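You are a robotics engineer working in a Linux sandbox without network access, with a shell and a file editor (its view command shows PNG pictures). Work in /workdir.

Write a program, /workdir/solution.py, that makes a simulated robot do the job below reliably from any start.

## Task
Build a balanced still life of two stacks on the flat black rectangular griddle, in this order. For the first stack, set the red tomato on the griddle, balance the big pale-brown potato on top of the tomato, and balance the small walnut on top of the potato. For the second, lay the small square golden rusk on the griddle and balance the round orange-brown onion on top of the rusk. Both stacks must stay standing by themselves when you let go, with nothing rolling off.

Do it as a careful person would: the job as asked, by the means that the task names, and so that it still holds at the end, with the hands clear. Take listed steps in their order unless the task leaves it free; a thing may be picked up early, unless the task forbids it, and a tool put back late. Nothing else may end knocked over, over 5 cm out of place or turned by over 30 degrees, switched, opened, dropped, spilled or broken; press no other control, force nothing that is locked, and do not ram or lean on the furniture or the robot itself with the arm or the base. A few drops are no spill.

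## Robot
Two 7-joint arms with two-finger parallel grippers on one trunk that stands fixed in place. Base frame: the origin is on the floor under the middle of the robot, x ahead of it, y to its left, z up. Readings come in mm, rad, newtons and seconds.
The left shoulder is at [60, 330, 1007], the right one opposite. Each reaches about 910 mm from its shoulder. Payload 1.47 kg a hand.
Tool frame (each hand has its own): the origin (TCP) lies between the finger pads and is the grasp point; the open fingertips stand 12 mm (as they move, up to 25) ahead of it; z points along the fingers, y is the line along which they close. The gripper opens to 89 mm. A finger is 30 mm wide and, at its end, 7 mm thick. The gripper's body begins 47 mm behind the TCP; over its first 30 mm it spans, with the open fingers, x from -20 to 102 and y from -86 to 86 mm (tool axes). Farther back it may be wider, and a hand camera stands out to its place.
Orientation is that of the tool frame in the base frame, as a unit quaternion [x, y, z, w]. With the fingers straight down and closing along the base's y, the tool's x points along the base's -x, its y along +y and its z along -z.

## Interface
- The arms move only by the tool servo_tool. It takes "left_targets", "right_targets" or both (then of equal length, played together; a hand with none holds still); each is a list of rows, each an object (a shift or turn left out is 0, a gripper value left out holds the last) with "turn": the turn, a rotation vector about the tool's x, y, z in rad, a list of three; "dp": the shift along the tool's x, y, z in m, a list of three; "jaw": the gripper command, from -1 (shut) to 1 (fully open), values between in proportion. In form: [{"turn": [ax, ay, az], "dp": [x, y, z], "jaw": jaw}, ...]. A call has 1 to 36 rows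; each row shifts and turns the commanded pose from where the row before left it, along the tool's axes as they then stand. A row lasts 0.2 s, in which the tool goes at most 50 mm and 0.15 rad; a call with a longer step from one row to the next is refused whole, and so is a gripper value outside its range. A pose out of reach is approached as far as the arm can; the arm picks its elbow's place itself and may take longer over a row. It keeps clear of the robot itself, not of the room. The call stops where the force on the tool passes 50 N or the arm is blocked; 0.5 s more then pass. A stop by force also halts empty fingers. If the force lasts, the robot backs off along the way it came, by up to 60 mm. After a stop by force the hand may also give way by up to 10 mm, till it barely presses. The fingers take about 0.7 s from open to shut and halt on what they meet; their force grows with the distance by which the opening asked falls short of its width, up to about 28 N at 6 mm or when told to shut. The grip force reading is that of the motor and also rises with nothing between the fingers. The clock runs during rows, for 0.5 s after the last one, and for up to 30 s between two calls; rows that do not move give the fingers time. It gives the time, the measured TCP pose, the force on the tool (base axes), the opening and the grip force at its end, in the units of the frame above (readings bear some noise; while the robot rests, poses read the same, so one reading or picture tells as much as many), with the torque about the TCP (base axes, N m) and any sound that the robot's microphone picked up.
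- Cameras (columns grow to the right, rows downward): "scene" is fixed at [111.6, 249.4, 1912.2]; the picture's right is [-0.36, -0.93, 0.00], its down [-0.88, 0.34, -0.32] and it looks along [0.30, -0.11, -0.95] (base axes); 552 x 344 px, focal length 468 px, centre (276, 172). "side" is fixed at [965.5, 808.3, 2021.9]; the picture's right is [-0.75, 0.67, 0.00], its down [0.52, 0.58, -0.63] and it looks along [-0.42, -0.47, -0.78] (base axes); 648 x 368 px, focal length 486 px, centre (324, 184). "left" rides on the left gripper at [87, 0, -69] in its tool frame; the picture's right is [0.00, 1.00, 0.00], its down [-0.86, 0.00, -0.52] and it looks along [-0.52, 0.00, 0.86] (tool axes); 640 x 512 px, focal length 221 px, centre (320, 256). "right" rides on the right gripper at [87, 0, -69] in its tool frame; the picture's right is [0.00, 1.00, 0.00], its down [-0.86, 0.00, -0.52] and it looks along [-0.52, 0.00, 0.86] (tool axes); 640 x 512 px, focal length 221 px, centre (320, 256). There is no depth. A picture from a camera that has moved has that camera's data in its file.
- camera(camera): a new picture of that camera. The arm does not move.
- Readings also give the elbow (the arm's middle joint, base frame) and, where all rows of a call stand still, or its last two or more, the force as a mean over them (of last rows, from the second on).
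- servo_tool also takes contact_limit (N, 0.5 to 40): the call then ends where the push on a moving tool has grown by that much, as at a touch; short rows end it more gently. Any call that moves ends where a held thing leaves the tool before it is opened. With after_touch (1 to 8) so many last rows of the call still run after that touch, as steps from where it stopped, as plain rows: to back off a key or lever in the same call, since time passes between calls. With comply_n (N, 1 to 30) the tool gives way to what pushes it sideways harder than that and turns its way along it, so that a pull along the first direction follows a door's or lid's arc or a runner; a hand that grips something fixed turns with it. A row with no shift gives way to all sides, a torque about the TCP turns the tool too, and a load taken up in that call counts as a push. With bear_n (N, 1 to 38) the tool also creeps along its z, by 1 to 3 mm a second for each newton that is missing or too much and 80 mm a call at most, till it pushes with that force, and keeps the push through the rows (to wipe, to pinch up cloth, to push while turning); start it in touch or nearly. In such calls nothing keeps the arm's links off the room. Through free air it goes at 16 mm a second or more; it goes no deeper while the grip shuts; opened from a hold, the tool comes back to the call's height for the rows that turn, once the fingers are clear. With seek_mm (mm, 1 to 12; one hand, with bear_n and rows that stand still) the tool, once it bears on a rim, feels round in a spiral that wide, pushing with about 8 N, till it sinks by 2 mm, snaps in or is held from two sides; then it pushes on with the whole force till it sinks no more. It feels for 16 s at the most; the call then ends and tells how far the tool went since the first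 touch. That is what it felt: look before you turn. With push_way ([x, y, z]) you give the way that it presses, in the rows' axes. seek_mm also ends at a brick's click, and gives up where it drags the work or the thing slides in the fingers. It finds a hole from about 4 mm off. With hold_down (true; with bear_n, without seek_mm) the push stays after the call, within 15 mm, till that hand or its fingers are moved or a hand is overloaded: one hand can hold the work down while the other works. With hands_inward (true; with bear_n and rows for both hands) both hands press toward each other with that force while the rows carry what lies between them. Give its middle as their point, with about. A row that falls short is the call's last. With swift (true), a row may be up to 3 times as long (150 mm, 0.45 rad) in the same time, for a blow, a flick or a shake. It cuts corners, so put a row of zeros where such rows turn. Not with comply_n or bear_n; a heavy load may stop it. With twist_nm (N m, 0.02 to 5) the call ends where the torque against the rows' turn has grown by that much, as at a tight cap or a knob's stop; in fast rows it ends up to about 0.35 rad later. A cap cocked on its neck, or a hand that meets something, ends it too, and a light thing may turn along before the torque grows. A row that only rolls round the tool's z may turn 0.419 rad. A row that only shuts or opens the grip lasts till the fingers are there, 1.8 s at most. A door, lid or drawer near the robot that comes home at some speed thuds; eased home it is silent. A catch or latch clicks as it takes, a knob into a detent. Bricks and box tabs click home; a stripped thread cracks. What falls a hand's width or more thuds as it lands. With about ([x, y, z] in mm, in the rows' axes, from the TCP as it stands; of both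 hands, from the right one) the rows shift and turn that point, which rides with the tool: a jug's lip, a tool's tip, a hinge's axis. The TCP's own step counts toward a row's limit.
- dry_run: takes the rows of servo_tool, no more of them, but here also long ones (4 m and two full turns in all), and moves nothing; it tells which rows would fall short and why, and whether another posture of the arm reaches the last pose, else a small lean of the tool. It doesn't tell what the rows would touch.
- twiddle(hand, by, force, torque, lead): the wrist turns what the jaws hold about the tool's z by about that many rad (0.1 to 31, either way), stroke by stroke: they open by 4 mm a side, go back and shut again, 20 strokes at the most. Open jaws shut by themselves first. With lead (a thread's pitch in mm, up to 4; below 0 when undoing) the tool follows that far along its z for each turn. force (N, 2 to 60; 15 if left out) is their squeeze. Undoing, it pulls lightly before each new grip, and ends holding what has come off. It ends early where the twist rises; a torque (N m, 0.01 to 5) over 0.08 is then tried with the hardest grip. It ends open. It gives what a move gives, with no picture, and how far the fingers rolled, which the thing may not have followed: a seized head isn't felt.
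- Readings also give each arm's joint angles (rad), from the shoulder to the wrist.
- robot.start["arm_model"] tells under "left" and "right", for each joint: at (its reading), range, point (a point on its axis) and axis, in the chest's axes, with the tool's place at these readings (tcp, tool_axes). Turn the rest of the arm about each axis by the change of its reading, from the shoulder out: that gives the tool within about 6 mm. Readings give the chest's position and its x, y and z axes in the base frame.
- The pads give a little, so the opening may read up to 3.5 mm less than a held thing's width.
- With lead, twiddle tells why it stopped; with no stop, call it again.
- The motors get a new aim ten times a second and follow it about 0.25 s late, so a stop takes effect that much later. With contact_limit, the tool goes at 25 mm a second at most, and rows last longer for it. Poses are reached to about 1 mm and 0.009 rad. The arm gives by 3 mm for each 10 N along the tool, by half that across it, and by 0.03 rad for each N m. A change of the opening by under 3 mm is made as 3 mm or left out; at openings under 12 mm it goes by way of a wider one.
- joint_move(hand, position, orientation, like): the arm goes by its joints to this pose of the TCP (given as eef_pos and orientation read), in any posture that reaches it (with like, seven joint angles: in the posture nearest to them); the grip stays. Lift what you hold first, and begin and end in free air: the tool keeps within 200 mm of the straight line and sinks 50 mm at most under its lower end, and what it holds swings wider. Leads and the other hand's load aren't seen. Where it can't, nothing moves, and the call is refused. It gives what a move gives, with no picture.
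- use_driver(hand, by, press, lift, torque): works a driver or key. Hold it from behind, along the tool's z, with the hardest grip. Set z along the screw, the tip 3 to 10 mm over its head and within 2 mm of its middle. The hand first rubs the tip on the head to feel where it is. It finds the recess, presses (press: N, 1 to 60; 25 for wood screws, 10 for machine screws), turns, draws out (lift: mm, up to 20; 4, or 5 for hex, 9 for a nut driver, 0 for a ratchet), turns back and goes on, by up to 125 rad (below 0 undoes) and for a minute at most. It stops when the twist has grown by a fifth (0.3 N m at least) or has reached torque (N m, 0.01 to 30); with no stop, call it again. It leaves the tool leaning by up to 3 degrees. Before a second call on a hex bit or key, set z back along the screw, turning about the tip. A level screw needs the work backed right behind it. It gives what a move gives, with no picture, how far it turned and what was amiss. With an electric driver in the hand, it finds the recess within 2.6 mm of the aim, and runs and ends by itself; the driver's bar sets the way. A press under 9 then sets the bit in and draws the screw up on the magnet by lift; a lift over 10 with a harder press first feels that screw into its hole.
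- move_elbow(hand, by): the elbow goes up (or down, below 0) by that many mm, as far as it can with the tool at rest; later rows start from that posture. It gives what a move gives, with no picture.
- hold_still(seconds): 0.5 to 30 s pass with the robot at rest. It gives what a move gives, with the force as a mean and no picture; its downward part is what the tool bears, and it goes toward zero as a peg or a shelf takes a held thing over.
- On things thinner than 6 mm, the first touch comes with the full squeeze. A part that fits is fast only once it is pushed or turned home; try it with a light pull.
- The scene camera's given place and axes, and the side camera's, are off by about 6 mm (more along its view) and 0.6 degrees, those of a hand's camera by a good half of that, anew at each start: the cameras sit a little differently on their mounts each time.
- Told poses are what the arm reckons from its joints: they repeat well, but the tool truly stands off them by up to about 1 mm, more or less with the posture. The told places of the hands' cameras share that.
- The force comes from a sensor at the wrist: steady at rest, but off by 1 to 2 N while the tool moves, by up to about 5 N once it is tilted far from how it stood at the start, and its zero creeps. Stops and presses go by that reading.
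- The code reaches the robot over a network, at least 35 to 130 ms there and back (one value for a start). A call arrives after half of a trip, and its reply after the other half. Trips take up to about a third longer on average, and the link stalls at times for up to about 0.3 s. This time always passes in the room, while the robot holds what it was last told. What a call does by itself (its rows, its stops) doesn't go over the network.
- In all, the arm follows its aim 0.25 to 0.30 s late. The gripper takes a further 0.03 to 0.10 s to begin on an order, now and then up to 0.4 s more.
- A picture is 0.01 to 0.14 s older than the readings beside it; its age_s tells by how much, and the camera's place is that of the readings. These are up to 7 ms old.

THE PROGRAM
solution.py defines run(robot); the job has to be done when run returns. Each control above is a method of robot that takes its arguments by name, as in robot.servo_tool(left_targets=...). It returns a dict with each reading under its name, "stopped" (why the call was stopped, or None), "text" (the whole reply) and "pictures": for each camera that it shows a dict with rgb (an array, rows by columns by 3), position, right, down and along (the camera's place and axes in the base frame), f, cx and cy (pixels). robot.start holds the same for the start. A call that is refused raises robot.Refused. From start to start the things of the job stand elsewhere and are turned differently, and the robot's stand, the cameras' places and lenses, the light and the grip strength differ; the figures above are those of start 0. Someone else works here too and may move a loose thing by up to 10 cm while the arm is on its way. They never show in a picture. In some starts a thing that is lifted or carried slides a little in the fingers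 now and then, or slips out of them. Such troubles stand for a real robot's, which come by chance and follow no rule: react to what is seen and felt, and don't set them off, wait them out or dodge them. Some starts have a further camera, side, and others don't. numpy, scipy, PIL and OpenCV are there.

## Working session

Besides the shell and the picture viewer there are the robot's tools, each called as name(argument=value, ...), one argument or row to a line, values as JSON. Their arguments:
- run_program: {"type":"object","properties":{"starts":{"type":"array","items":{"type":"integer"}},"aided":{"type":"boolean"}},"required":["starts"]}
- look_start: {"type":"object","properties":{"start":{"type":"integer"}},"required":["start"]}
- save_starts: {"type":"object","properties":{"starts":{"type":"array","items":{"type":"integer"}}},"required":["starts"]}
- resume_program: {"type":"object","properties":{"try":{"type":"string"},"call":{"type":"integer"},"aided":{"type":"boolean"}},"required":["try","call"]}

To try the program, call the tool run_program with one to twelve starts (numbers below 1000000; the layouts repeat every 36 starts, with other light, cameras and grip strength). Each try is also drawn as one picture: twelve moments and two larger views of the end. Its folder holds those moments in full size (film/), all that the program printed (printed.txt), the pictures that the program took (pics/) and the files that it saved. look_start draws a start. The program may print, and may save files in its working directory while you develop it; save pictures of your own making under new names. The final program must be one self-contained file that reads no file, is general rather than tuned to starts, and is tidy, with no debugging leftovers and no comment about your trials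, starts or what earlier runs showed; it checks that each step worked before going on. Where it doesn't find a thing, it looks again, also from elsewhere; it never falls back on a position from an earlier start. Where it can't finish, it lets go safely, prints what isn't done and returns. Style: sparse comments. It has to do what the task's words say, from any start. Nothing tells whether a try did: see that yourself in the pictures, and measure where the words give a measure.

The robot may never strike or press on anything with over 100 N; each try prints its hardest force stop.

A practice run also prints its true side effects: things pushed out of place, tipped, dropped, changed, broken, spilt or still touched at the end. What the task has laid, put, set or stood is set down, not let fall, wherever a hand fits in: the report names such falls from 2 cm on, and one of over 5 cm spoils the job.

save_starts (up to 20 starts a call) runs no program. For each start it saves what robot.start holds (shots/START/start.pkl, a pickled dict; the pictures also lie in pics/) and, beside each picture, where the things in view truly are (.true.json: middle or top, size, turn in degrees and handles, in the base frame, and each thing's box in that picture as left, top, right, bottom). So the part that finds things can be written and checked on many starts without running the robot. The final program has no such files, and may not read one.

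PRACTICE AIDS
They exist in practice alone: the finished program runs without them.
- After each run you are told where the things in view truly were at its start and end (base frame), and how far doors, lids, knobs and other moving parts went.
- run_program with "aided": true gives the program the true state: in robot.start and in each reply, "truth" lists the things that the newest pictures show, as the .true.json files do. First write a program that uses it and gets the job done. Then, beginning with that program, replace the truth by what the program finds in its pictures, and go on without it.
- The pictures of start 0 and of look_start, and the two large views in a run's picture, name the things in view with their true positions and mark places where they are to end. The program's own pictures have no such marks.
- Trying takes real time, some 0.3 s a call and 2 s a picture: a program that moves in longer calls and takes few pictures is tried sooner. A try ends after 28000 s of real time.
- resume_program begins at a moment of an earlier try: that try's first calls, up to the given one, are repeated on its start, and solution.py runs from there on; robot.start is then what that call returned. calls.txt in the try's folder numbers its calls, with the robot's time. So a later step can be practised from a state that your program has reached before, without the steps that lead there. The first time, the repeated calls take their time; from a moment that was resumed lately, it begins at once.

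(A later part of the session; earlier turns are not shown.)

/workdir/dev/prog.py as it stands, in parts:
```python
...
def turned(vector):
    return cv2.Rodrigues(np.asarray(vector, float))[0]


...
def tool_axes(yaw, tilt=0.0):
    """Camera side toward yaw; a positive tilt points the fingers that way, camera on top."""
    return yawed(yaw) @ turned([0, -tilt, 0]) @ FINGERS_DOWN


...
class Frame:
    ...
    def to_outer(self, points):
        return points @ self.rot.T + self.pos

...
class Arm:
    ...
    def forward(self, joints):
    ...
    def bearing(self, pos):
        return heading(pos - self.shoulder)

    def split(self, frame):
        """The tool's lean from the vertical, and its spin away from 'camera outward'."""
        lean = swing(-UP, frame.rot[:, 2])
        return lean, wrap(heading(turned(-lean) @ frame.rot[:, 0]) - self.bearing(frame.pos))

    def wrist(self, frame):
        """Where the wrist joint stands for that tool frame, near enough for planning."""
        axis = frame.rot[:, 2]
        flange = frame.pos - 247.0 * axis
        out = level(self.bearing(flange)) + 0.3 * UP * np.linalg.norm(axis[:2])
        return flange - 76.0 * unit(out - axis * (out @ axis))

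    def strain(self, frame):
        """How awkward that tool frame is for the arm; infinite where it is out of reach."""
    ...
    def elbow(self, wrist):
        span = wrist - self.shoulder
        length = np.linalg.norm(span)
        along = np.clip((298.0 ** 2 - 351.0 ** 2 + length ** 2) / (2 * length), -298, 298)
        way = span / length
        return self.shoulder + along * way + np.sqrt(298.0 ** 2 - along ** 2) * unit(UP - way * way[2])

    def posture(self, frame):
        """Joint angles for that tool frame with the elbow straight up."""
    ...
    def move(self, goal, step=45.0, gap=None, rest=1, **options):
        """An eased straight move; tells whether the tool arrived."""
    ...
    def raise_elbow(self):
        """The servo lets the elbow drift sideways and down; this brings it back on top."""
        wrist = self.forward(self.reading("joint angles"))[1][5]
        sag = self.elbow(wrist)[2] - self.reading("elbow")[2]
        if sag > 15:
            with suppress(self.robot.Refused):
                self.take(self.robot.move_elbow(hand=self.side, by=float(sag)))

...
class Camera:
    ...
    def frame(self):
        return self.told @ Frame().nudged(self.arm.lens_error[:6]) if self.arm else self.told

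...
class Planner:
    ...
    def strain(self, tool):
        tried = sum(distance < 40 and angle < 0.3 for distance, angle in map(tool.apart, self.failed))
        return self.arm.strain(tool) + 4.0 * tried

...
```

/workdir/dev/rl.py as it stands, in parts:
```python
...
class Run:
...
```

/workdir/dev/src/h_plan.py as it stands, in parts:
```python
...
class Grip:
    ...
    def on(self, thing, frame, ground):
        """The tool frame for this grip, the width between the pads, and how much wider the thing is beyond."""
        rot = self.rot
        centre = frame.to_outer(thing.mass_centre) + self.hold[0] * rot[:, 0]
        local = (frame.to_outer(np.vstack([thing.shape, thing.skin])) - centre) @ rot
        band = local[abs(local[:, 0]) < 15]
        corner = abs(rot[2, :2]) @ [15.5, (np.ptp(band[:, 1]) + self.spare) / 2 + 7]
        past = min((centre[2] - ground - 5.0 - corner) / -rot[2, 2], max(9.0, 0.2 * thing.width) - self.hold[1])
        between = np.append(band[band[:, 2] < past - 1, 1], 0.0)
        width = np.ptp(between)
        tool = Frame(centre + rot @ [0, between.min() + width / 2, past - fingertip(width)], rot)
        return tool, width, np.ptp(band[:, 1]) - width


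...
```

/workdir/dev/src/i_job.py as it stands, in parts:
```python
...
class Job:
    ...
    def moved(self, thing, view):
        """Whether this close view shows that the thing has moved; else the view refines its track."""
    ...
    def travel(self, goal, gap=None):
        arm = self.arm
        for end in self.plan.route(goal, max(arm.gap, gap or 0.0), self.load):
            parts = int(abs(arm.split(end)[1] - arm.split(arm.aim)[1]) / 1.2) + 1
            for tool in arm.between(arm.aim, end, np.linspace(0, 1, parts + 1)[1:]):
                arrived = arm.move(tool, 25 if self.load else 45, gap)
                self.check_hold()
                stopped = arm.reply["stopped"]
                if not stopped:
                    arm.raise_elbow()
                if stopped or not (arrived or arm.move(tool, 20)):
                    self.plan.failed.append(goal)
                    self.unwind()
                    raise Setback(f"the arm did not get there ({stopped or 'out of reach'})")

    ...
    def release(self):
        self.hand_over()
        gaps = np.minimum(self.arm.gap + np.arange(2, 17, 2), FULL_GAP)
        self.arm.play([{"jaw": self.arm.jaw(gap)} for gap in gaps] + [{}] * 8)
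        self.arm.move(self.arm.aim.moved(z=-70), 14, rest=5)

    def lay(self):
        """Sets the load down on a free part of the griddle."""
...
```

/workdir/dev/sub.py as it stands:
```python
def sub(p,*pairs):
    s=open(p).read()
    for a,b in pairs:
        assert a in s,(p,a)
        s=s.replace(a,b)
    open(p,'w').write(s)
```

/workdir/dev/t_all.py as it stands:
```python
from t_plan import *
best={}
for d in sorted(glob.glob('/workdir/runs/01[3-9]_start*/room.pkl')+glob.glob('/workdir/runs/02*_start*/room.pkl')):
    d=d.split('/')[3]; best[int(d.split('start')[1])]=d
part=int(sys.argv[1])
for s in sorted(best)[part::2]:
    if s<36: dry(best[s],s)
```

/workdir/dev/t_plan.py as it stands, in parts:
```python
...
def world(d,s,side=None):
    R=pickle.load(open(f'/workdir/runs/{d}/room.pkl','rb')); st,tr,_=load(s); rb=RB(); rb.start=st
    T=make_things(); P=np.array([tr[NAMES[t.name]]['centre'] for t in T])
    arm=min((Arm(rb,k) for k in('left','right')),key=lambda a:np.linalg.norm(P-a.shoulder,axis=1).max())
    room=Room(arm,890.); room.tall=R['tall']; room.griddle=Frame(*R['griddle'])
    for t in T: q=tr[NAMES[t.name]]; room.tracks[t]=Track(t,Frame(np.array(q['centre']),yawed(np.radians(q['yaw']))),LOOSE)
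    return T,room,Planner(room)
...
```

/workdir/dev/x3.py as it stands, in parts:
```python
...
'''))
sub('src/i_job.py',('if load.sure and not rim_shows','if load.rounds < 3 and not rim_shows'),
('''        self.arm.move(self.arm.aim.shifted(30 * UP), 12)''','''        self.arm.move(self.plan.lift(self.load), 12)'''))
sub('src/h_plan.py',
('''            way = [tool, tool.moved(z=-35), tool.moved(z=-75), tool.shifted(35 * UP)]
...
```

```bash
cd /workdir/dev; cat > v25.py <<'E'
from t_plan import *
T,room,plan=world('019_start25',25); arm=room.arm
tool,piv,ax=arm.forward(np.array([2.4,-1.1,-1.3,1.6,-1.1,1.7,2.1]))
print(tool.pos, tool.rot[:,2]); print(piv); print(arm.wrist(tool),arm.elbow(arm.wrist(tool)))
r=Run('019_start25')
for n in (82,83,84):
    t,piv,ax=arm.forward(r.P[n]['J']); print(n,r.P[n]['J'],t.pos,t.rot[:,2],piv[3],piv[5])
E
python v25.py; awk '$2>495 && $2<520' ../runs/019_start25/calls.txt
```

```text
[ 579.64  152.42 1026.87] [ 0.07 -0.07 -1.  ]
[[  59.9   330.   1006.9 ]
 [  59.9   330.   1006.9 ]
 [ 252.46  506.42 1139.76]
 [ 281.91  464.8  1152.25]
 [ 519.69  232.27 1264.97]
 [ 519.69  232.27 1264.97]
 [ 568.87  162.83 1175.91]]
[ 489.8   192.25 1265.88] [ 156.16  299.16 1287.23]
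82 [ 3.06 -0.88 -1.94  1.75 -1.85  2.05  2.48] [607.28 117.74 972.15] [ 0.6   0.74 -0.29] [ 301.33  301.19 1178.57] [ 420.64  -16.79 1089.33]
83 [ 3.05 -0.64 -2.19  1.92 -1.68  1.76  2.59] [605.46 172.06 945.34] [ 0.6   0.74 -0.3 ] [ 262.2   305.86 1223.89] [ 424.34   35.68 1068.88]
84 [ 0.5  -0.03  0.05  1.9   0.07  1.67  0.16] [ 363.65  119.46 1019.74] [-0.36  0.15 -0.92] [  96.65  306.46 1301.32] [ 393.81  121.04 1276.16]
304 495.3 s servo_tool
305 496.7 s servo_tool
306 498.1 s servo_tool
307 502.7 s servo_tool
308 505.7 s servo_tool
309 509.4 s servo_tool
310 511.1 s servo_tool
311 512.9 s servo_tool
312 516.1 s joint_move
313 518.6 s servo_tool
314 518.6 s camera
```

```bash
cd /workdir/runs; python - <<'E'
import glob,re,numpy as np
for f in sorted(glob.glob('01[89]*/log.txt')):
    L=[]
    for l in open(f):
        m=re.search(r'(\d+) elbow \[(.*?)\] \[(.*?)\]',l)
        if m: L.append((int(m[1]),np.array(m[2].split(),float),np.array(m[3].split(),float)))
    L.sort(key=lambda x:-x[2][2])
    print(f[:12],len(L),' | '.join('t%d %s +%d'%(t,e,d[2]) for t,e,d in L[:3]))
E
```

```text
018_start17/ 8 t1371 [ -50.  243. 1269.] +18 | t1179 [ 275.  428. 1188.] +17 | t416 [ -78.  243. 1256.] +15
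018_start18/ 10 t265 [-109.  328. 1252.] +21 | t114 [ -52.  502. 1223.] +19 | t1062 [ 182.  175. 1230.] +15
018_start19/ 13 t140 [ -87.  233. 1247.] +35 | t118 [-112.  482. 1197.] +28 | t73 [-166.  270. 1191.] +21
018_start20/ 2 t170 [ -92. -293. 1260.] +42 | t1387 [  10. -234. 1284.] +15
018_start22/ 9 t536 [  71.   79. 1166.] +82 | t1370 [ 264.  356. 1222.] +19 | t92 [ -89.  503. 1198.] +18
018_start23/ 9 t423 [-161.  196. 1154.] +85 | t633 [  25.  457. 1274.] +22 | t75 [-173.  298. 1189.] +18
018_start26/ 4 t275 [ 187.  526. 1191.] +80 | t162 [-125.  248. 1225.] +43 | t191 [ -30.  257. 1281.] +20
018_start30/ 6 t227 [-143.  401. 1213.] +35 | t194 [-168.  338. 1198.] +20 | t417 [  39.  446. 1280.] +16
019_start15/ 35 t540 [ 241. -134. 1139.] +81 | t1594 [ 259. -171. 1160.] +39 | t998 [  80. -462. 1273.] +25
019_start2/l 4 t185 [-134.  361. 1230.] +31 | t959 [-177.  319. 1187.] +12 | t410 [ 160.  177. 1242.] +10
019_start24/ 3 t382 [ -27.  478. 1250.] +15 | t101 [-160.  324. 1208.] +14 | t540 [ 218.  255. 1248.] +11
019_start25/ 37 t402 [ 282.  476. 1140.] +98 | t176 [-141.  418. 1208.] +48 | t998 [-107.  307. 1252.] +43
019_start27/ 7 t580 [-175.  418. 1167.] +22 | t1082 [ -59.  236. 1263.] +16 | t595 [ -59.  499. 1221.] +13
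019_start28/ 16 t410 [-162.  232. 1180.] +63 | t165 [-154.  266. 1203.] +45 | t458 [  12.  466. 1267.] +24
019_start4/l 10 t195 [ -17.  517. 1225.] +26 | t710 [ -99.  246. 1244.] +25 | t294 [ -71.  324. 1274.] +24
019_start8/l 51 t180 [ -68.  556. 1152.] +120 | t516 [  47.   86. 1177.] +110 | t714 [  80.  564. 1189.] +101
```

```bash
cd /workdir/dev; cp -r src src_019; python - <<'E'
from sub import sub
sub('src/h_plan.py',
('''        centre = frame.to_outer(thing.mass_centre) + self.hold[0] * rot[:, 0]
        local = (frame.to_outer(np.vstack([thing.shape, thing.skin])) - centre) @ rot
        band = local[abs(local[:, 0]) < 15]
        corner = abs(rot[2, :2]) @ [15.5, (np.ptp(band[:, 1]) + self.spare) / 2 + 7]
        past = min((centre[2] - ground - 5.0 - corner) / -rot[2, 2], max(9.0, 0.2 * thing.width) - self.hold[1])
''','''        body = frame.to_outer(np.vstack([thing.shape, thing.skin]))
        lowest = ground + 4.0 + abs(rot[2, :2]) @ [15.5, (np.ptp(body @ rot[:, 1]) + self.spare) / 2 + 7]
        centre = frame.to_outer(thing.mass_centre) + self.hold[0] * rot[:, 0]
        # Slanting fingers take a low thing nearer their lower edge, so that the tips get past its middle.
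        lack = max(0.0, lowest - 5.0 * rot[2, 2] - centre[2])
        if abs(rot[2, 0]) > 0.1 and not self.hold[0]:
            centre += np.clip(lack / rot[2, 0], -6, 6) * rot[:, 0]
        local = (body - centre) @ rot
        band = local[abs(local[:, 0]) < 15]
        past = min((centre[2] - lowest) / -rot[2, 2], max(9.0, 0.2 * thing.width) - self.hold[1])
'''))
sub('src/i_job.py',
('''            parts = int(abs(arm.split(end)[1] - arm.split(arm.aim)[1]) / 1.2) + 1
''','''            (lean0, spin0), (lean1, spin1) = arm.split(arm.aim), arm.split(end)
            parts = int(max(abs(spin1 - spin0) / 1.2, np.linalg.norm(lean1 - lean0) / 0.7)) + 1
'''),
('''        self.arm.move(self.arm.aim.moved(z=-70), 14, rest=5)
''','''        self.arm.move(self.arm.aim.moved(z=-70), 14, rest=5)
        self.arm.raise_elbow()
'''))
E
sh build.sh drv.py; (python t_all.py 0 > /tmp/a0 2>&1 & python t_all.py 1 > /tmp/a1 2>&1; wait); cat /tmp/a0 /tmp/a1 | sort -n | sed 's/ c[0-9.]* z[^|]*//g' | cut -d'|' -f1,3- | sed 's/ t d[^|]*//'
```

```text
0| w d5.7 w36 sp-82>-20 t-17 cl16| r d3.2 w35 sp17>-27 t34 cl20| o d12.5 w63 sp5>13 t14 cl20
1| w d5.7 w34 sp-103>-19 t-17 cl19| r d4.3 w35 sp32>12 t25 cl9| o d12.5 w62 sp1>-41 t42 cl10
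2| w d5.7 w36 sp-104>-26 t-17 cl14| r d5.0 w45 sp13>18 t14 cl11| o d12.5 w62 sp18>4 t34 cl19
3| w d5.7 w36 sp-76>-24 t-17 cl30| r d8.0 w35 sp-137>-14 t0 cl23| o d12.2 w62 sp15>72 t51 cl19
4| w d5.7 w34 sp-116>-15 t-17 cl20| r d5.0 w45 sp27>26 t14 cl9| o d12.5 w65 sp36>22 t34 cl20
5| w d5.7 w36 sp-79>-26 t-17 cl17| r d8.0 w45 sp-120>-15 t0 cl6| o d12.5 w62 sp-15>5 t25 cl16
6| w d4.1 w36 sp83>54 t51 cl21| r d4.3 w35 sp19>7 t25 cl22| o d12.5 w64 sp30>23 t25 cl12
7| w d5.7 w36 sp-76>-24 t-17 cl29| r d8.0 w45 sp-72>-14 t0 cl24| o d12.5 w64 sp16>21 t34 cl9
8| w d5.7 w36 sp-82>-22 t-17 cl14| rR d5.3 w47! sp-42>-5 t25 cl3| o d12.5 w64 sp3>15 t14 cl22
9| w d5.7 w36 sp-79>-26 t-17 cl23| r d4.3 w35 sp16>14 t25 cl14| o d12.2 w63 sp33>70 t51 cl16
10| w d5.7 w36 sp-85>-22 t-17 cl13| r d8.0 w35 sp17>17 t0 cl17| o d12.5 w65 sp20>18 t34 cl17
11| w d5.0 w36 sp86>16 t25 cl4| r d5.0 w35 sp-10>5 t14 cl14| o d12.5 w63 sp-15>6 t34 cl12
12| w d5.7 w34 sp-100>-17 t-17 cl21| r d8.0 w45 sp-94>-15 t0 cl19| o d12.5 w63 sp54>20 t34 cl18
13| w d5.0 w36 sp87>27 t34 cl19| r d8.0 w45 sp-100>-20 t0 cl34| o d12.2 w65 sp25>66 t51 cl15
14| w d9.0 w34 sp-112>-23 t0 cl15| r d5.0 w35 sp-128>-65 t-17 cl26| o d12.5 w64 sp5>15 t34 cl7
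15| w d5.0 w34 sp-33>-11 t25 cl11| r d2.1 w35 sp18>8 t42 cl19| o d12.5 w62 sp-27>4 t42 cl14
16| w d5.0 w36 sp86>15 t25 cl7| r d8.0 w45 sp-105>-24 t0 cl15| o d12.5 w65 sp2>16 t34 cl10
17| w d5.0 w36 sp89>28 t25 cl17| r d8.0 w35 sp-99>-19 t0 cl40| o d12.5 w64 sp-6>1 t25 cl16
18| w d5.0 w36 sp87>18 t25 cl8| r d5.0 w35 sp35>15 t14 cl22| o d12.5 w63 sp1>10 t25 cl22
19| w d4.1 w36 sp90>44 t51 cl18| r d8.0 w35 sp-107>-19 t0 cl18| o d12.5 w62 sp9>16 t25 cl20
20| w d5.0 w34 sp-33>-10 t34 cl15| r d4.3 w45 sp29>24 t25 cl17| o d12.5 w63 sp-34>0 t42 cl15
21| w d4.1 w36 sp89>58 t51 cl17| r d5.0 w35 sp-135>-20 t-17 cl24| o d12.5 w64 sp19>15 t14 cl20
22| w d5.0 w36 sp-94>-21 t-34 cl6| r d8.0 w35 sp-2>11 t0 cl25| o d12.2 w62 sp-3>58 t51 cl10
23| w d5.0 w36 sp89>12 t25 cl9| r d8.0 w35 sp-98>-19 t0 cl31| o d12.5 w62 sp21>26 t25 cl16
24| w d5.7 w36 sp-79>-26 t-17 cl26| r d8.0 w35 sp-106>-15 t0 cl24| o d12.5 w62 sp23>20 t25 cl20
25| w d5.7 w36 sp-77>-24 t-17 cl28| r d5.0 w35 sp0>15 t14 cl16| o d12.5 w62 sp75>21 t34 cl23
26| w d5.7 w36 sp-102>-21 t-17 cl18| r d5.0 w35 sp41>22 t14 cl30| o d12.5 w62 sp1>8 t25 cl19
27| w d9.0 w34 sp-113>-24 t0 cl17| r d5.0 w35 sp-136>-66 t-17 cl23| o d12.5 w65 sp9>-40 t42 cl21
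28| w d5.0 w36 sp88>28 t25 cl8| r d4.3 w45 sp-7>-4 t25 cl14| o d12.5 w63 sp6>16 t25 cl12
29| w d5.0 w34 sp-32>-13 t25 cl17| r d4.3 w35 sp-5>-8 t25 cl13| o d12.2 w65 sp-33>-2 t51 cl12
30| w d5.7 w36 sp-77>-24 t-17 cl26| r d5.0 w35 sp14>15 t14 cl10| o d12.5 w65 sp15>26 t25 cl19
```

run_program(
  starts=[31,32,33,34,35,42,57,58],
  aided=true,
)

```text
start 31: the program ran to its end; ended at 496 s after 305 calls; force stops 0; side effects: none; picture: runs/020_start31/film.png
truly, at the start (base frame, mm): tomato middle [268.0, 229.0, 911.0], turned 0.0 degrees; iron griddle middle [550.0, 210.0, 901.0], turned 0.0 degrees; potato middle [262.0, 132.0, 914.0], turned -109.0 degrees; walnut middle [269.0, 310.0, 905.0], turned 0.0 degrees; hard rusk middle [667.0, 384.0, 902.0], turned 152.0 degrees; onion middle [792.0, 347.0, 920.0], turned 1.0 degrees; roaster lid middle [380.0, 480.0, 1005.0], turned -160.0 degrees; oval roaster middle [380.0, 480.0, 923.0], turned -160.0 degrees; stock pot middle [705.0, 570.0, 975.0], turned 10.0 degrees; cooker igniter button middle [633.0, 5.0, 745.0], slid to -0.0 (shut 0.0, open 5.0)
truly, at the end (base frame, mm): tomato middle [440.0, 212.0, 915.0], turned 89.0 degrees; iron griddle middle [550.0, 210.0, 901.0], turned 0.0 degrees; potato middle [442.0, 213.0, 961.0], turned 45.0 degrees; walnut middle [449.0, 212.0, 997.0], turned 45.0 degrees; hard rusk middle [620.0, 210.0, 906.0], turned -120.0 degrees; onion middle [619.0, 212.0, 948.0], turned -1.0 degrees; roaster lid middle [380.0, 480.0, 1005.0], turned -160.0 degrees; oval roaster middle [380.0, 480.0, 923.0], turned -160.0 degrees
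truly, parts that move: cooker igniter button slides from 0 (shut) to 5 (open) mm: -0 at the start, -0 to -0 on the way, -0 at the end; front left ring knob turns from 0 (shut) to 180 (open) degrees: -0 at the start, -0 to -0 on the way, -0 at the end; back left ring knob turns from 0 (shut) to 180 (open) degrees: -0 at the start, -0 to -0 on the way, -0 at the end; back right ring knob turns from 0 (shut) to 180 (open) degrees: -0 at the start, -0 to -0 on the way, -0 at the end
Both stacks stand.

start 32: the program ran to its end; ended at 504 s after 294 calls; force stops 0; side effects: none; picture: runs/020_start32/film.png
truly, at the start (base frame, mm): tomato middle [292.0, 176.0, 911.0], turned -170.0 degrees; iron griddle middle [550.0, 188.0, 901.0], turned 0.0 degrees; potato middle [279.0, 99.0, 914.0], turned 0.0 degrees; walnut middle [269.0, 288.0, 905.0], turned 0.0 degrees; hard rusk middle [701.0, 331.0, 902.0], turned 94.0 degrees; onion middle [785.0, 351.0, 920.0], turned -50.0 degrees; roaster lid middle [381.0, 466.0, 1005.0], turned -161.0 degrees; oval roaster middle [383.0, 465.0, 923.0], turned -161.0 degrees
truly, at the end (base frame, mm): tomato middle [439.0, 186.0, 915.0], turned 97.0 degrees; iron griddle middle [550.0, 188.0, 901.0], turned 0.0 degrees; potato middle [437.0, 182.0, 960.0], turned 61.0 degrees; walnut middle [441.0, 180.0, 997.0], turned 46.0 degrees; hard rusk middle [608.0, 186.0, 906.0], turned 150.0 degrees; onion middle [606.0, 186.0, 948.0], turned -89.0 degrees; roaster lid middle [381.0, 466.0, 1005.0], turned -161.0 degrees; oval roaster middle [383.0, 465.0, 923.0], turned -161.0 degrees
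truly, parts that move: cooker igniter button slides from 0 (shut) to 5 (open) mm: -0 at the start, -0 to -0 on the way, -0 at the end; front left ring knob turns from 0 (shut) to 180 (open) degrees: -0 at the start, -0 to -0 on the way, -0 at the end; back left ring knob turns from 0 (shut) to 180 (open) degrees: -0 at the start, -0 to -0 on the way, -0 at the end; back right ring knob turns from 0 (shut) to 180 (open) degrees: -0 at the start, -0 to -0 on the way, -0 at the end
Both stacks stand.

start 33: the program ran to its end; ended at 517 s after 317 calls; force stops 0; side effects: none; picture: runs/020_start33/film.png
truly, at the start (base frame, mm): tomato middle [268.0, 255.0, 911.0], turned 0.0 degrees; iron griddle middle [550.0, 236.0, 901.0], turned 0.0 degrees; potato middle [291.0, 165.0, 914.0], turned -102.0 degrees; walnut middle [269.0, 336.0, 905.0], turned 0.0 degrees; hard rusk middle [661.0, 378.0, 902.0], turned -108.0 degrees; onion middle [835.0, 379.0, 920.0], turned -18.0 degrees; roaster lid middle [380.0, 506.0, 1005.0], turned -160.0 degrees; oval roaster middle [380.0, 506.0, 923.0], turned -160.0 degrees; oven knob middle [629.0, -310.0, 745.0], turned to -0.0 degrees (shut 0.0, open 210.0); front right ring knob middle [629.0, -235.0, 745.0], turned to -0.0 degrees (shut 0.0, open 180.0); back right ring knob middle [629.0, -160.0, 745.0], turned to -0.0 degrees (shut 0.0, open 180.0)
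truly, at the end (base frame, mm): tomato middle [440.0, 235.0, 915.0], turned 87.0 degrees; iron griddle middle [550.0, 236.0, 901.0], turned 0.0 degrees; potato middle [439.0, 234.0, 961.0], turned 58.0 degrees; walnut middle [447.0, 232.0, 997.0], turned -72.0 degrees; hard rusk middle [618.0, 235.0, 906.0], turned -1.0 degrees; onion middle [618.0, 234.0, 948.0], turned -30.0 degrees; roaster lid middle [380.0, 506.0, 1005.0], turned -160.0 degrees; oval roaster middle [380.0, 506.0, 923.0], turned -160.0 degrees
truly, parts that move: oven knob turns from 0 (shut) to 210 (open) degrees: -0 at the start, -0 to -0 on the way, -0 at the end; front right ring knob turns from 0 (shut) to 180 (open) degrees: -0 at the start, -0 to -0 on the way, -0 at the end; back right ring knob turns from 0 (shut) to 180 (open) degrees: -0 at the start, -0 to -0 on the way, -0 at the end; cooker igniter button slides from 0 (shut) to 5 (open) mm: -0 at the start, -0 to -0 on the way, -0 at the end; front left ring knob turns from 0 (shut) to 180 (open) degrees: -0 at the start, -0 to -0 on the way, -0 at the end; back left ring knob turns from 0 (shut) to 180 (open) degrees: -0 at the start, -0 to -0 on the way, -0 at the end
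Both stacks stand.

start 34: the program ran to its end; ended at 501 s after 311 calls; force stops 0; side effects: none; picture: runs/020_start34/film.png
truly, at the start (base frame, mm): tomato middle [301.0, 284.0, 911.0], turned -82.0 degrees; iron griddle middle [600.0, 237.0, 901.0], turned 0.0 degrees; potato middle [328.0, 114.0, 914.0], turned -69.0 degrees; walnut middle [319.0, 337.0, 905.0], turned 0.0 degrees; hard rusk middle [681.0, 395.0, 902.0], turned -99.0 degrees; onion middle [801.0, 386.0, 920.0], turned 179.0 degrees; roaster lid middle [430.0, 507.0, 1005.0], turned -160.0 degrees; oval roaster middle [430.0, 507.0, 923.0], turned -160.0 degrees
truly, at the end (base frame, mm): tomato middle [491.0, 231.0, 915.0], turned -94.0 degrees; iron griddle middle [600.0, 237.0, 901.0], turned 0.0 degrees; potato middle [493.0, 233.0, 961.0], turned -122.0 degrees; walnut middle [484.0, 233.0, 997.0], turned 71.0 degrees; hard rusk middle [660.0, 234.0, 906.0], turned -30.0 degrees; onion middle [661.0, 233.0, 948.0], turned 135.0 degrees; roaster lid middle [430.0, 507.0, 1005.0], turned -160.0 degrees; oval roaster middle [430.0, 507.0, 923.0], turned -160.0 degrees
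truly, parts that move: cooker igniter button slides from 0 (shut) to 5 (open) mm: -0 at the start, -0 to -0 on the way, -0 at the end; front left ring knob turns from 0 (shut) to 180 (open) degrees: -0 at the start, -0 to -0 on the way, -0 at the end; back left ring knob turns from 0 (shut) to 180 (open) degrees: -0 at the start, -0 to -0 on the way, -0 at the end
Both stacks stand.

start 35: the program ran to its end; ended at 503 s after 315 calls; force stops 0; side effects: none; picture: runs/020_start35/film.png
truly, at the start (base frame, mm): tomato middle [312.0, -73.0, 911.0], turned -117.0 degrees; iron griddle middle [520.0, -258.0, 901.0], turned -45.0 degrees; potato middle [265.0, -130.0, 914.0], turned -45.0 degrees; walnut middle [392.0, 11.0, 905.0], turned -45.0 degrees; hard rusk middle [748.0, -283.0, 902.0], turned 87.0 degrees; onion middle [825.0, -335.0, 920.0], turned 39.0 degrees; roaster lid middle [590.0, 53.0, 1005.0], turned 155.0 degrees; oval roaster middle [590.0, 53.0, 923.0], turned 155.0 degrees; cooker igniter button middle [452.0, -444.0, 745.0], slid to -0.0 (shut 0.0, open 5.0); front left ring knob middle [403.0, -487.0, 745.0], turned to -0.0 degrees (shut 0.0, open 180.0)
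truly, at the end (base frame, mm): tomato middle [442.0, -179.0, 915.0], turned -54.0 degrees; iron griddle middle [520.0, -258.0, 901.0], turned -45.0 degrees; potato middle [441.0, -177.0, 961.0], turned -90.0 degrees; walnut middle [428.0, -181.0, 996.0], turned -44.0 degrees; hard rusk middle [560.0, -301.0, 906.0], turned 29.0 degrees; onion middle [560.0, -300.0, 948.0], turned 59.0 degrees; roaster lid middle [590.0, 53.0, 1005.0], turned 155.0 degrees
truly, parts that move: cooker igniter button slides from 0 (shut) to 5 (open) mm: -0 at the start, -0 to -0 on the way, -0 at the end; front left ring knob turns from 0 (shut) to 180 (open) degrees: -0 at the start, -0 to -0 on the way, -0 at the end; back left ring knob turns from 0 (shut) to 180 (open) degrees: -0 at the start, -0 to -0 on the way, -0 at the end; back right ring knob turns from 0 (shut) to 180 (open) degrees: -0 at the start, -0 to -0 on the way, -0 at the end
Both stacks stand.

start 42: the program ran to its end; ended at 510 s after 315 calls; force stops 0; side effects: none; picture: runs/020_start42/film.png
truly, at the start (base frame, mm): tomato middle [258.0, 297.0, 911.0], turned -46.0 degrees; iron griddle middle [550.0, 260.0, 901.0], turned 0.0 degrees; potato middle [262.0, 160.0, 914.0], turned -58.0 degrees; walnut middle [269.0, 360.0, 905.0], turned 0.0 degrees; hard rusk middle [694.0, 422.0, 902.0], turned -152.0 degrees; onion middle [814.0, 439.0, 920.0], turned -97.0 degrees; roaster lid middle [380.0, 530.0, 1005.0], turned -160.0 degrees; oval roaster middle [380.0, 530.0, 923.0], turned -160.0 degrees
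truly, at the end (base frame, mm): tomato middle [442.0, 262.0, 915.0], turned 84.0 degrees; iron griddle middle [550.0, 260.0, 901.0], turned 0.0 degrees; potato middle [442.0, 261.0, 960.0], turned 45.0 degrees; walnut middle [447.0, 260.0, 997.0], turned -45.0 degrees; hard rusk middle [620.0, 259.0, 906.0], turned -165.0 degrees; onion middle [620.0, 261.0, 948.0], turned -120.0 degrees; roaster lid middle [380.0, 530.0, 1005.0], turned -160.0 degrees; oval roaster middle [380.0, 530.0, 923.0], turned -160.0 degrees
truly, parts that move: cooker igniter button slides from 0 (shut) to 5 (open) mm: -0 at the start, -0 to -0 on the way, -0 at the end; front left ring knob turns from 0 (shut) to 180 (open) degrees: -0 at the start, -0 to -0 on the way, -0 at the end; back left ring knob turns from 0 (shut) to 180 (open) degrees: -0 at the start, -0 to -0 on the way, -0 at the end
Both stacks stand.

start 57: the program ran to its end; ended at 529 s after 341 calls; force stops 0; side effects: none; picture: runs/020_start57/film.png
truly, at the start (base frame, mm): tomato middle [445.0, 90.0, 911.0], turned 106.0 degrees; iron griddle middle [550.0, 236.0, 901.0], turned 0.0 degrees; potato middle [275.0, 117.0, 914.0], turned -98.0 degrees; walnut middle [269.0, 336.0, 905.0], turned 0.0 degrees; hard rusk middle [678.0, 415.0, 902.0], turned -128.0 degrees; onion middle [782.0, 385.0, 920.0], turned 78.0 degrees; roaster lid middle [380.0, 506.0, 1005.0], turned -160.0 degrees; oval roaster middle [380.0, 506.0, 923.0], turned -160.0 degrees
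truly, at the end (base frame, mm): tomato middle [437.0, 234.0, 915.0], turned 106.0 degrees; iron griddle middle [550.0, 236.0, 901.0], turned 0.0 degrees; potato middle [439.0, 234.0, 961.0], turned 74.0 degrees; walnut middle [445.0, 236.0, 997.0], turned -86.0 degrees; hard rusk middle [618.0, 236.0, 906.0], turned -46.0 degrees; onion middle [618.0, 233.0, 948.0], turned 45.0 degrees; roaster lid middle [380.0, 506.0, 1005.0], turned -160.0 degrees
truly, parts that move: cooker igniter button slides from 0 (shut) to 5 (open) mm: -0 at the start, -0 to -0 on the way, -0 at the end; front left ring knob turns from 0 (shut) to 180 (open) degrees: -0 at the start, -0 to -0 on the way, -0 at the end; back left ring knob turns from 0 (shut) to 180 (open) degrees: -0 at the start, -0 to -0 on the way, -0 at the end; back right ring knob turns from 0 (shut) to 180 (open) degrees: -0 at the start, -0 to -0 on the way, -0 at the end; front right ring knob turns from 0 (shut) to 180 (open) degrees: -0 at the start, -0 to -0 on the way, -0 at the end
Setback: the potato slipped out of the fingers
Both stacks stand.

start 58: the program ran to its end; ended at 778 s after 454 calls; force stops 0; side effects: none; picture: runs/020_start58/film.png
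truly, at the start (base frame, mm): tomato middle [267.0, 277.0, 911.0], turned 19.0 degrees; iron griddle middle [551.0, 223.0, 901.0], turned -4.0 degrees; potato middle [259.0, 206.0, 914.0], turned 180.0 degrees; walnut middle [269.0, 385.0, 905.0], turned 0.0 degrees; hard rusk middle [655.0, 426.0, 902.0], turned 7.0 degrees; onion middle [851.0, 432.0, 920.0], turned 78.0 degrees; roaster lid middle [380.0, 555.0, 1005.0], turned -160.0 degrees; oval roaster middle [380.0, 555.0, 923.0], turned -160.0 degrees
truly, at the end (base frame, mm): tomato middle [444.0, 231.0, 915.0], turned 91.0 degrees; iron griddle middle [551.0, 223.0, 901.0], turned -4.0 degrees; potato middle [444.0, 229.0, 961.0], turned 75.0 degrees; walnut middle [446.0, 230.0, 998.0], turned -14.0 degrees; hard rusk middle [620.0, 217.0, 906.0], turned 1.0 degrees; onion middle [619.0, 217.0, 948.0], turned 78.0 degrees; roaster lid middle [380.0, 555.0, 1005.0], turned -160.0 degrees; oval roaster middle [380.0, 555.0, 923.0], turned -160.0 degrees
truly, parts that move: cooker igniter button slides from 0 (shut) to 5 (open) mm: -0 at the start, -0 to -0 on the way, -0 at the end; front left ring knob turns from 0 (shut) to 180 (open) degrees: -0 at the start, -0 to -0 on the way, -0 at the end; back left ring knob turns from 0 (shut) to 180 (open) degrees: -0 at the start, -0 to -0 on the way, -0 at the end; back right ring knob turns from 0 (shut) to 180 (open) degrees: -0 at the start, -0 to -0 on the way, -0 at the end
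Setback: the arm did not get there (out of reach)
Setback: the arm did not get there (out of reach)
Setback: the arm did not get there (out of reach)
Setback: the walnut is no longer where it was
Both stacks stand.
```

```bash
cd /workdir/runs; grep -n "grasp\|SETBACK\|FAIL\|study\|release\|moved" 020_start58/log.txt | cut -c1-230; grep -h "release walnut\|study.*walnut.*REL" 020*/log.txt | sed 's/at \[.*lean/lean/' | cut -c1-150
```

```text
11: 211  106 study #24 True tomato at [267. 278. 911.] err [ 0.3  0.6 -0.3] dyaw 1 tilt 0/7 n3 e1.60 lean 0 
12: 211  106 grasp tomato spin -61 tilt -17 roll 0 spare 16 hold (0, 0) turn 0 of 0 flat [441.6 229.8 893.8]
13: 229  118 moved #25 False tomato at [267. 278. 911.] err [ 0.4  0.7 -0. ] dyaw 0 tilt 0/7 n4 e1.60
14: 233  120 moved #26 False tomato at [268. 278. 911.] err [0.5 0.7 0.1] dyaw 0 tilt 0/7 n5 e1.51
15: 237  123 moved #27 False tomato at [268. 278. 911.] err [0.5 0.7 0.2] dyaw 0 tilt 0/7 n6 e1.40
26: 295  149 release tomato 
27: 330  171 study #33 True tomato at [444. 231. 915.] err [-0.2 -0.5  0.4] dyaw 0 tilt 0/7 n3 e1.13 lean 0 
28: 354  184 study #36 True potato at [259. 207. 915.] err [-0.2  0.9  0.6] dyaw 0 tilt 2/0 n3 e1.32 lean 2 
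29: 354  184 grasp potato spin 33 tilt 0 roll 0 spare 16 hold (0, 0) turn 0 of 2 flat [445.1 230.1 937.5]
30: 364  191 moved #37 False potato at [259. 207. 915.] err [-0.   0.8  0.5] dyaw 0 tilt 2/0 n4 e1.42
31: 368  193 moved #38 False potato at [259. 207. 914.] err [0.1 0.8 0.4] dyaw 0 tilt 2/0 n5 e1.45
32: 373  196 moved #39 False potato at [259. 207. 914.] err [0.1 0.8 0.4] dyaw 0 tilt 2/0 n6 e1.44
36: 395  206 moved #41 False tomato at [444. 230. 916.] err [-0.4 -0.5  0.6] dyaw 0 tilt 0/7 n4 e1.17
41: 420  218 release potato REL [-1.  0. 45.] yaw -15 tilt 9/7
42: 452  238 study #46 True potato at [444. 229. 962.] err [-0.2  0.1  0.6] dyaw 0 tilt 9/9 n3 e1.54 lean 9 REL [-2.  0. 46.] yaw -15 tilt 9/7
46: 489  261 study #49 True walnut at [270. 386. 906.] err [0.8 0.6 0.5] dyaw -1 tilt 1/0 n3 e1.22 lean 1 
47: 490  261 grasp walnut spin 82 tilt 34 roll 0 spare 16 hold (0, 0) turn 0 of 1 flat [445.  230.5 983.2]
50: 513  276 move FAIL [276. 336. 985.] lean [ 0.6  0.1 -0. ] spin 1.7 off [ 0.5 -0.7  6.1] J [-1.3 -2.   0.9  2.6  0.7  1.9  0.7] | None
52: 516  278 move FAIL [276. 336. 985.] lean [ 0.6  0.1 -0. ] spin 1.7 off [ 0.5 -0.8  6.2] J [-1.3 -2.   0.9  2.6  0.7  1.9  0.7] | None
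53: 528  284 travel SETBACK the arm did not get there (out of reach)
54: 564  306 study #52 True potato at [444. 229. 962.] err [-0.2  0.3  0.7] dyaw 0 tilt 9/9 n3 e1.40 lean 9 REL [-2.  0. 46.] yaw -15 tilt 9/7
57: 600  329 study #55 True walnut at [270. 386. 905.] err [0.7 0.7 0.5] dyaw -1 tilt 1/0 n3 e1.15 lean 1 
58: 601  329 grasp walnut spin 82 tilt 34 roll 0 spare 16 hold (0, 0) turn 0 of 1 flat [444.4 230.8 983.3]
61: 621  343 move FAIL [276. 336. 985.] lean [ 0.6  0.1 -0. ] spin 1.7 off [-0.1  0.5  6. ] J [-1.3 -2.   0.9  2.6  0.7  1.9  0.7] | None
63: 623  345 move FAIL [276. 336. 985.] lean [ 0.6  0.1 -0. ] spin 1.7 off [ 0.2 -0.4  5.8] J [-1.3 -2.   0.9  2.6  0.7  1.9  0.7] | None
64: 634  352 travel SETBACK the arm did not get there (out of reach)
65: 671  373 study #58 True potato at [444. 229. 962.] err [-0.2  0.4  0.8] dyaw 0 tilt 9/9 n3 e1.49 lean 9 REL [-2.  0. 46.] yaw -15 tilt 9/7
68: 709  397 study #61 True walnut at [270. 386. 905.] err [0.7 0.8 0.4] dyaw -1 tilt 1/0 n3 e1.16 lean 1 
69: 710  397 grasp walnut spin 82 tilt 34 roll 0 spare 16 hold (0, 0) turn 0 of 1 flat [444.5 230.9 983.4]
73: 736  413 move FAIL [276. 336. 984.] lean [ 0.6  0.1 -0. ] spin 1.7 off [0.3 1.  5.8] J [-1.3 -2.   0.9  2.6  0.7  1.9  0.7] | None
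75: 739  415 move FAIL [276. 336. 984.] lean [ 0.6  0.1 -0. ] spin 1.7 off [0.4 0.8 4.9] J [-1.3 -2.   0.9  2.6  0.7  1.9  0.7] | None
76: 749  421 travel SETBACK the arm did not get there (out of reach)
77: 784  443 study #64 True potato at [444. 229. 962.] err [-0.1  0.4  0.9] dyaw 1 tilt 9/9 n3 e1.41 lean 9 REL [-2.  0. 46.] yaw -15 tilt 9/7
80: 824  466 study #67 True walnut at [270. 386. 905.] err [0.6 0.6 0.5] dyaw 0 tilt 1/0 n3 e1.15 lean 1 
81: 825  466 grasp walnut spin 83 tilt 25 roll 0 spare 16 hold (0, 0) turn 0 of 1 flat [444.6 230.8 983.5]
85: 846  482 moved #68 False walnut at [269. 386. 905.] err [0.4 0.9 0.5] dyaw -1 tilt 0/0 n4 e1.19
87: 850  485 moved #69 True walnut at [269. 386. 905.] err [-29.6  81.9   0.5] dyaw -11 tilt 0/0 n4 e1.19
88: 850  485 pick SETBACK the walnut is no longer where it was
90: 894  517 study #73 True walnut at [299. 305. 906.] err [0.  0.5 0.6] dyaw -1 tilt 2/0 n3 e1.15 lean 2 
91: 919  531 study #76 True potato at [444. 229. 962.] err [-0.1  0.   0.7] dyaw 0 tilt 9/9 n3 e1.45 lean 9 REL [-2.  0. 46.] yaw -15 tilt 9/7
92: 950  549 study #79 True walnut at [299. 305. 905.] err [-0.1  0.6  0.4] dyaw 0 tilt 1/0 n3 e1.24 lean 1 
93: 950  549 grasp walnut spin 24 tilt 0 roll 0 spare 16 hold (0, 0) turn 0 of 1 flat [445.  230.2 983.3]
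94: 960  556 moved #80 False walnut at [299. 305. 905.] err [-0.   0.6  0.4] dyaw -1 tilt 1/0 n4 e1.22
95: 964  558 moved #81 False walnut at [299. 305. 905.] err [0.  0.6 0.3] dyaw -1 tilt 1/0 n5 e1.22
96: 968  561 moved #82 False walnut at [299. 305. 905.] err [0.1 0.5 0.2] dyaw -1 tilt 1/0 n6 e1.13
101: 991  570 moved #84 False potato at [444. 229. 962.] err [ 0.2 -0.2  0.9] dyaw 0 tilt 9/9 n4 e1.31
106:1019  583 release walnut REL [ 1.9  0.5 37. ] yaw -88 tilt 1/9
108:1055  608 study #89 True walnut at [446. 230. 999.] err [ 0.2 -1.   0.8] dyaw -1 tilt 5/7 n3 e0.96 lean 5 REL [ 2.4 -1.4 37. ] yaw -89 tilt 7/9
109:1074  620 study #92 True rusk at [656. 425. 903.] err [ 0.7 -0.9  0.6] dyaw 0 tilt 0/0 n3 e0.49 lean 0 
110:1075  620 grasp rusk spin -2 tilt 0 roll 0 spare 16 hold (0, 0) turn 0 of 0 flat [621.1 215.7 893.8]
111:1079  622 moved #93 False rusk at [656. 425. 903.] err [ 0.7 -1.   0.7] dyaw 0 tilt 0/0 n4 e0.60
112:1083  625 moved #94 False rusk at [656. 425. 903.] err [ 0.8 -1.   0.7] dyaw 0 tilt 0/0 n5 e0.74
113:1088  627 moved #95 False rusk at [656. 425. 903.] err [ 0.8 -1.   0.6] dyaw 0 tilt 0/0 n6 e0.88
121:1131  650 release rusk 
122:1154  668 study #101 True rusk at [620. 216. 907.] err [ 0.1 -1.2  1.1] dyaw -179 tilt 0/0 n3 e0.76 lean 0 
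123:1171  680 study #104 True onion at [852. 431. 920.] err [ 1.1 -0.8 -0.4] dyaw 0 tilt 0/16 n3 e1.22 lean 0 
124:1171  680 grasp onion spin -12 tilt 34 roll 0 spare 16 hold (0, 0) turn 0 of 0 flat [620.1 215.8 919.1]
125:1183  689 moved #105 False onion at [852. 431. 920.] err [ 1.  -0.9 -0.1] dyaw 0 tilt 0/16 n4 e1.16
126:1186  691 moved #106 False onion at [852. 431. 920.] err [ 1.  -0.9  0.2] dyaw 0 tilt 0/16 n5 e1.02
127:1189  694 moved #107 False onion at [852. 431. 920.] err [ 1.  -0.9  0.4] dyaw 0 tilt 0/16 n6 e1.00
131:1209  703 moved #109 False rusk at [620. 216. 907.] err [ 0.2 -1.2  1.2] dyaw -179 tilt 0/0 n4 e0.89
136:1236  716 release onion REL [-3.   0.1 42. ] yaw 77 tilt 18/0
137:1275  742 study #114 True onion at [619. 216. 948.] err [-0.3 -0.5  0.1] dyaw -2 tilt 0/16 n3 e1.20 lean 0 REL [-1.  0. 42.] yaw 77 tilt 16/0
138:1300  756 study #117 True walnut at [445. 230. 998.] err [-0.7  0.   0. ] dyaw 1 tilt 5/7 n3 e0.72 lean 5 REL [ 1.5 -1.7 37. ] yaw -89 tilt 7/9
139:1324  772 study #120 True onion at [619. 216. 948.] err [-0.5 -0.5  0.4] dyaw -1 tilt 0/16 n3 e1.30 lean 0 REL [-1.  0. 42.] yaw 77 tilt 16/0
 547  285 release walnut REL [ 3.5 -0.7 37. ] yaw 0 tilt 3/7
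 584  307 study #59 True walnut lean 8 REL [ 4.2 -5.7 36. ] yaw 0 tilt 13/8
 895  475 study #87 True walnut lean 8 REL [ 4.2 -5.7 36. ] yaw 0 tilt 13/7
 583  298 release walnut REL [ 1.4 -0.4 38. ] yaw -13 tilt 9/9
 616  320 study #61 True walnut lean 8 REL [ 0.2 -4.5 37. ] yaw -15 tilt 10/9
 906  481 study #89 True walnut lean 7 REL [ 0.2 -4.5 37. ] yaw -15 tilt 10/9
 586  308 release walnut REL [ 1.1 -1.7 38. ] yaw -128 tilt 5/9
 619  330 study #59 True walnut lean 4 REL [ 2.5 -7.8 36. ] yaw -130 tilt 9/9
 938  493 study #95 True walnut lean 6 REL [ 2.5 -7.8 36. ] yaw -130 tilt 9/9
 571  291 release walnut REL [ 2.3 -5.6 38. ] yaw -175 tilt 10/9
 609  312 study #61 True walnut lean 1 REL [ 3.4 -7.3 36. ] yaw -167 tilt 9/9
 918  481 study #89 True walnut lean 5 REL [ 4.8 -7.6 36. ] yaw -167 tilt 8/9
 534  264 release walnut REL [ 2.1 -4.  37. ] yaw 45 tilt 2/9
 578  289 study #61 True walnut lean 1 REL [  4.2 -12.9  35. ] yaw 47 tilt 10/9
 935  480 study #92 True walnut lean 8 REL [  4. -13.  35.] yaw 45 tilt 10/9
 614  312 release walnut REL [ 1.4 -1.4 37. ] yaw -90 tilt 1/8
 653  334 study #59 True walnut lean 0 REL [ 2.1 -4.9 37. ] yaw -90 tilt 10/8
 939  490 study #89 True walnut lean 5 REL [ 2.8 -4.2 37. ] yaw -90 tilt 10/8
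 659  338 release walnut REL [ 2.5 -1.4 37. ] yaw -161 tilt 5/9
 700  363 study #75 True walnut lean 9 REL [ 3.6 -5.2 36. ] yaw -160 tilt 11/8
 969  509 study #103 True walnut lean 8 REL [ 3.6 -5.2 36. ] yaw -160 tilt 11/8
1019  583 release walnut REL [ 1.9  0.5 37. ] yaw -88 tilt 1/9
1055  608 study #89 True walnut lean 5 REL [ 2.4 -1.4 37. ] yaw -89 tilt 7/9
1300  756 study #117 True walnut lean 5 REL [ 1.5 -1.7 37. ] yaw -89 tilt 7/9
```

```bash
cd /workdir/dev; cat t_rel.py | head -40; python - <<'E'
from t_plan import *
T,room,plan=world('020_start58',22); arm=room.arm
print(arm.limits.T)
F=Frame(np.array([276.,336,985]),turned([0.6,0.1,0])@tool_axes(arm.bearing(np.array([276.,336,985]))+1.7))
J=arm.posture(F); print(J, arm.forward(J)[0].pos, arm.wrist(F), np.linalg.norm(arm.wrist(F)-arm.shoulder), arm.strain(F), arm.forward(J)[1][[3,5]], arm.elbow(arm.wrist(F)))
print(arm.forward(np.array([-1.3,-2.,0.9,2.6,0.7,1.9,0.7]))[1][[3,5]])
E
sed -n 46,53p ../runs/020_start58/log.txt | cut -c1-200
```

```text
import pickle,sys,numpy as np
from prog import yawed,wrap
np.set_printoptions(precision=1,suppress=True,linewidth=200)
for d in sys.argv[1:]:
    P=pickle.load(open('/workdir/runs/'+d+'/pics.pkl','rb')); print('==',d); last=None
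    for n,p in enumerate(P):
        T={t['name']:t for t in p['truth'] or []}
        if 'potato' in T and 'tomato' in T and T['potato']['centre'][2]>950 and p['held']!='potato':
            a,b=T['potato'],T['tomato']
            s='%s tomato %s t%d potato %s tilt %d yaw %d'%(p['held'],np.array(b['centre']),b['tilt'],yawed(-np.radians(b['yaw']))@(np.array(a['centre'])-b['centre']),a['tilt'],np.degrees(wrap(np.radians(a['yaw']-b['yaw']))))
            if 'walnut' in T and T['walnut']['centre'][2]>985:
                w=T['walnut']; s+=' walnut %s t%d'%(yawed(-np.radians(a['yaw']))@(np.array(w['centre'])-a['centre']),w['tilt'])
            if s!=last: print(n,p['tag'],s)
            last=s
print(P[-1]['truth'][0])
[[-3.05 -2.02 -3.05 -0.05 -3.05 -1.66 -3.05]
 [ 3.05  2.06  3.05  3.16  3.05  3.11  3.05]]
[ 0.51 -0.68  0.    2.62 -0.46  1.61  2.32] [276. 336. 985.] [ 228.16  214.53 1208.03] 286.43660142841287 1.4904143795447329 [[ -65.15  400.8  1267.65]
 [ 237.46  229.9  1217.28]] [ -56.68  410.29 1269.22]
[[  24.75   49.29  914.76]
 [ 252.96  159.92 1157.64]]
 489  261 study #49 True walnut at [270. 386. 906.] err [0.8 0.6 0.5] dyaw -1 tilt 1/0 n3 e1.22 lean 1 
 490  261 grasp walnut spin 82 tilt 34 roll 0 spare 16 hold (0, 0) turn 0 of 1 flat [445.  230.5 983.2]
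 506  271 elbow [101.  38. 966.] [-50.   -5.1  24.9] tool [0.  0.2 0.2] 0.003 1.1s None
 512  275 elbow [ 31.  46. 924.] [0. 0. 0.] tool [-0.2  0.1  0. ] 0.002 1.0s None
 513  276 move FAIL [276. 336. 985.] lean [ 0.6  0.1 -0. ] spin 1.7 off [ 0.5 -0.7  6.1] J [-1.3 -2.   0.9  2.6  0.7  1.9  0.7] | None
 515  277 elbow [ 24.  51. 911.] [0. 0. 0.] tool [ 0.  -0.1  0.1] 0.002 1.0s None
 516  278 move FAIL [276. 336. 985.] lean [ 0.6  0.1 -0. ] spin 1.7 off [ 0.5 -0.8  6.2] J [-1.3 -2.   0.9  2.6  0.7  1.9  0.7] | None
 528  284 travel SETBACK the arm did not get there (out of reach)
```

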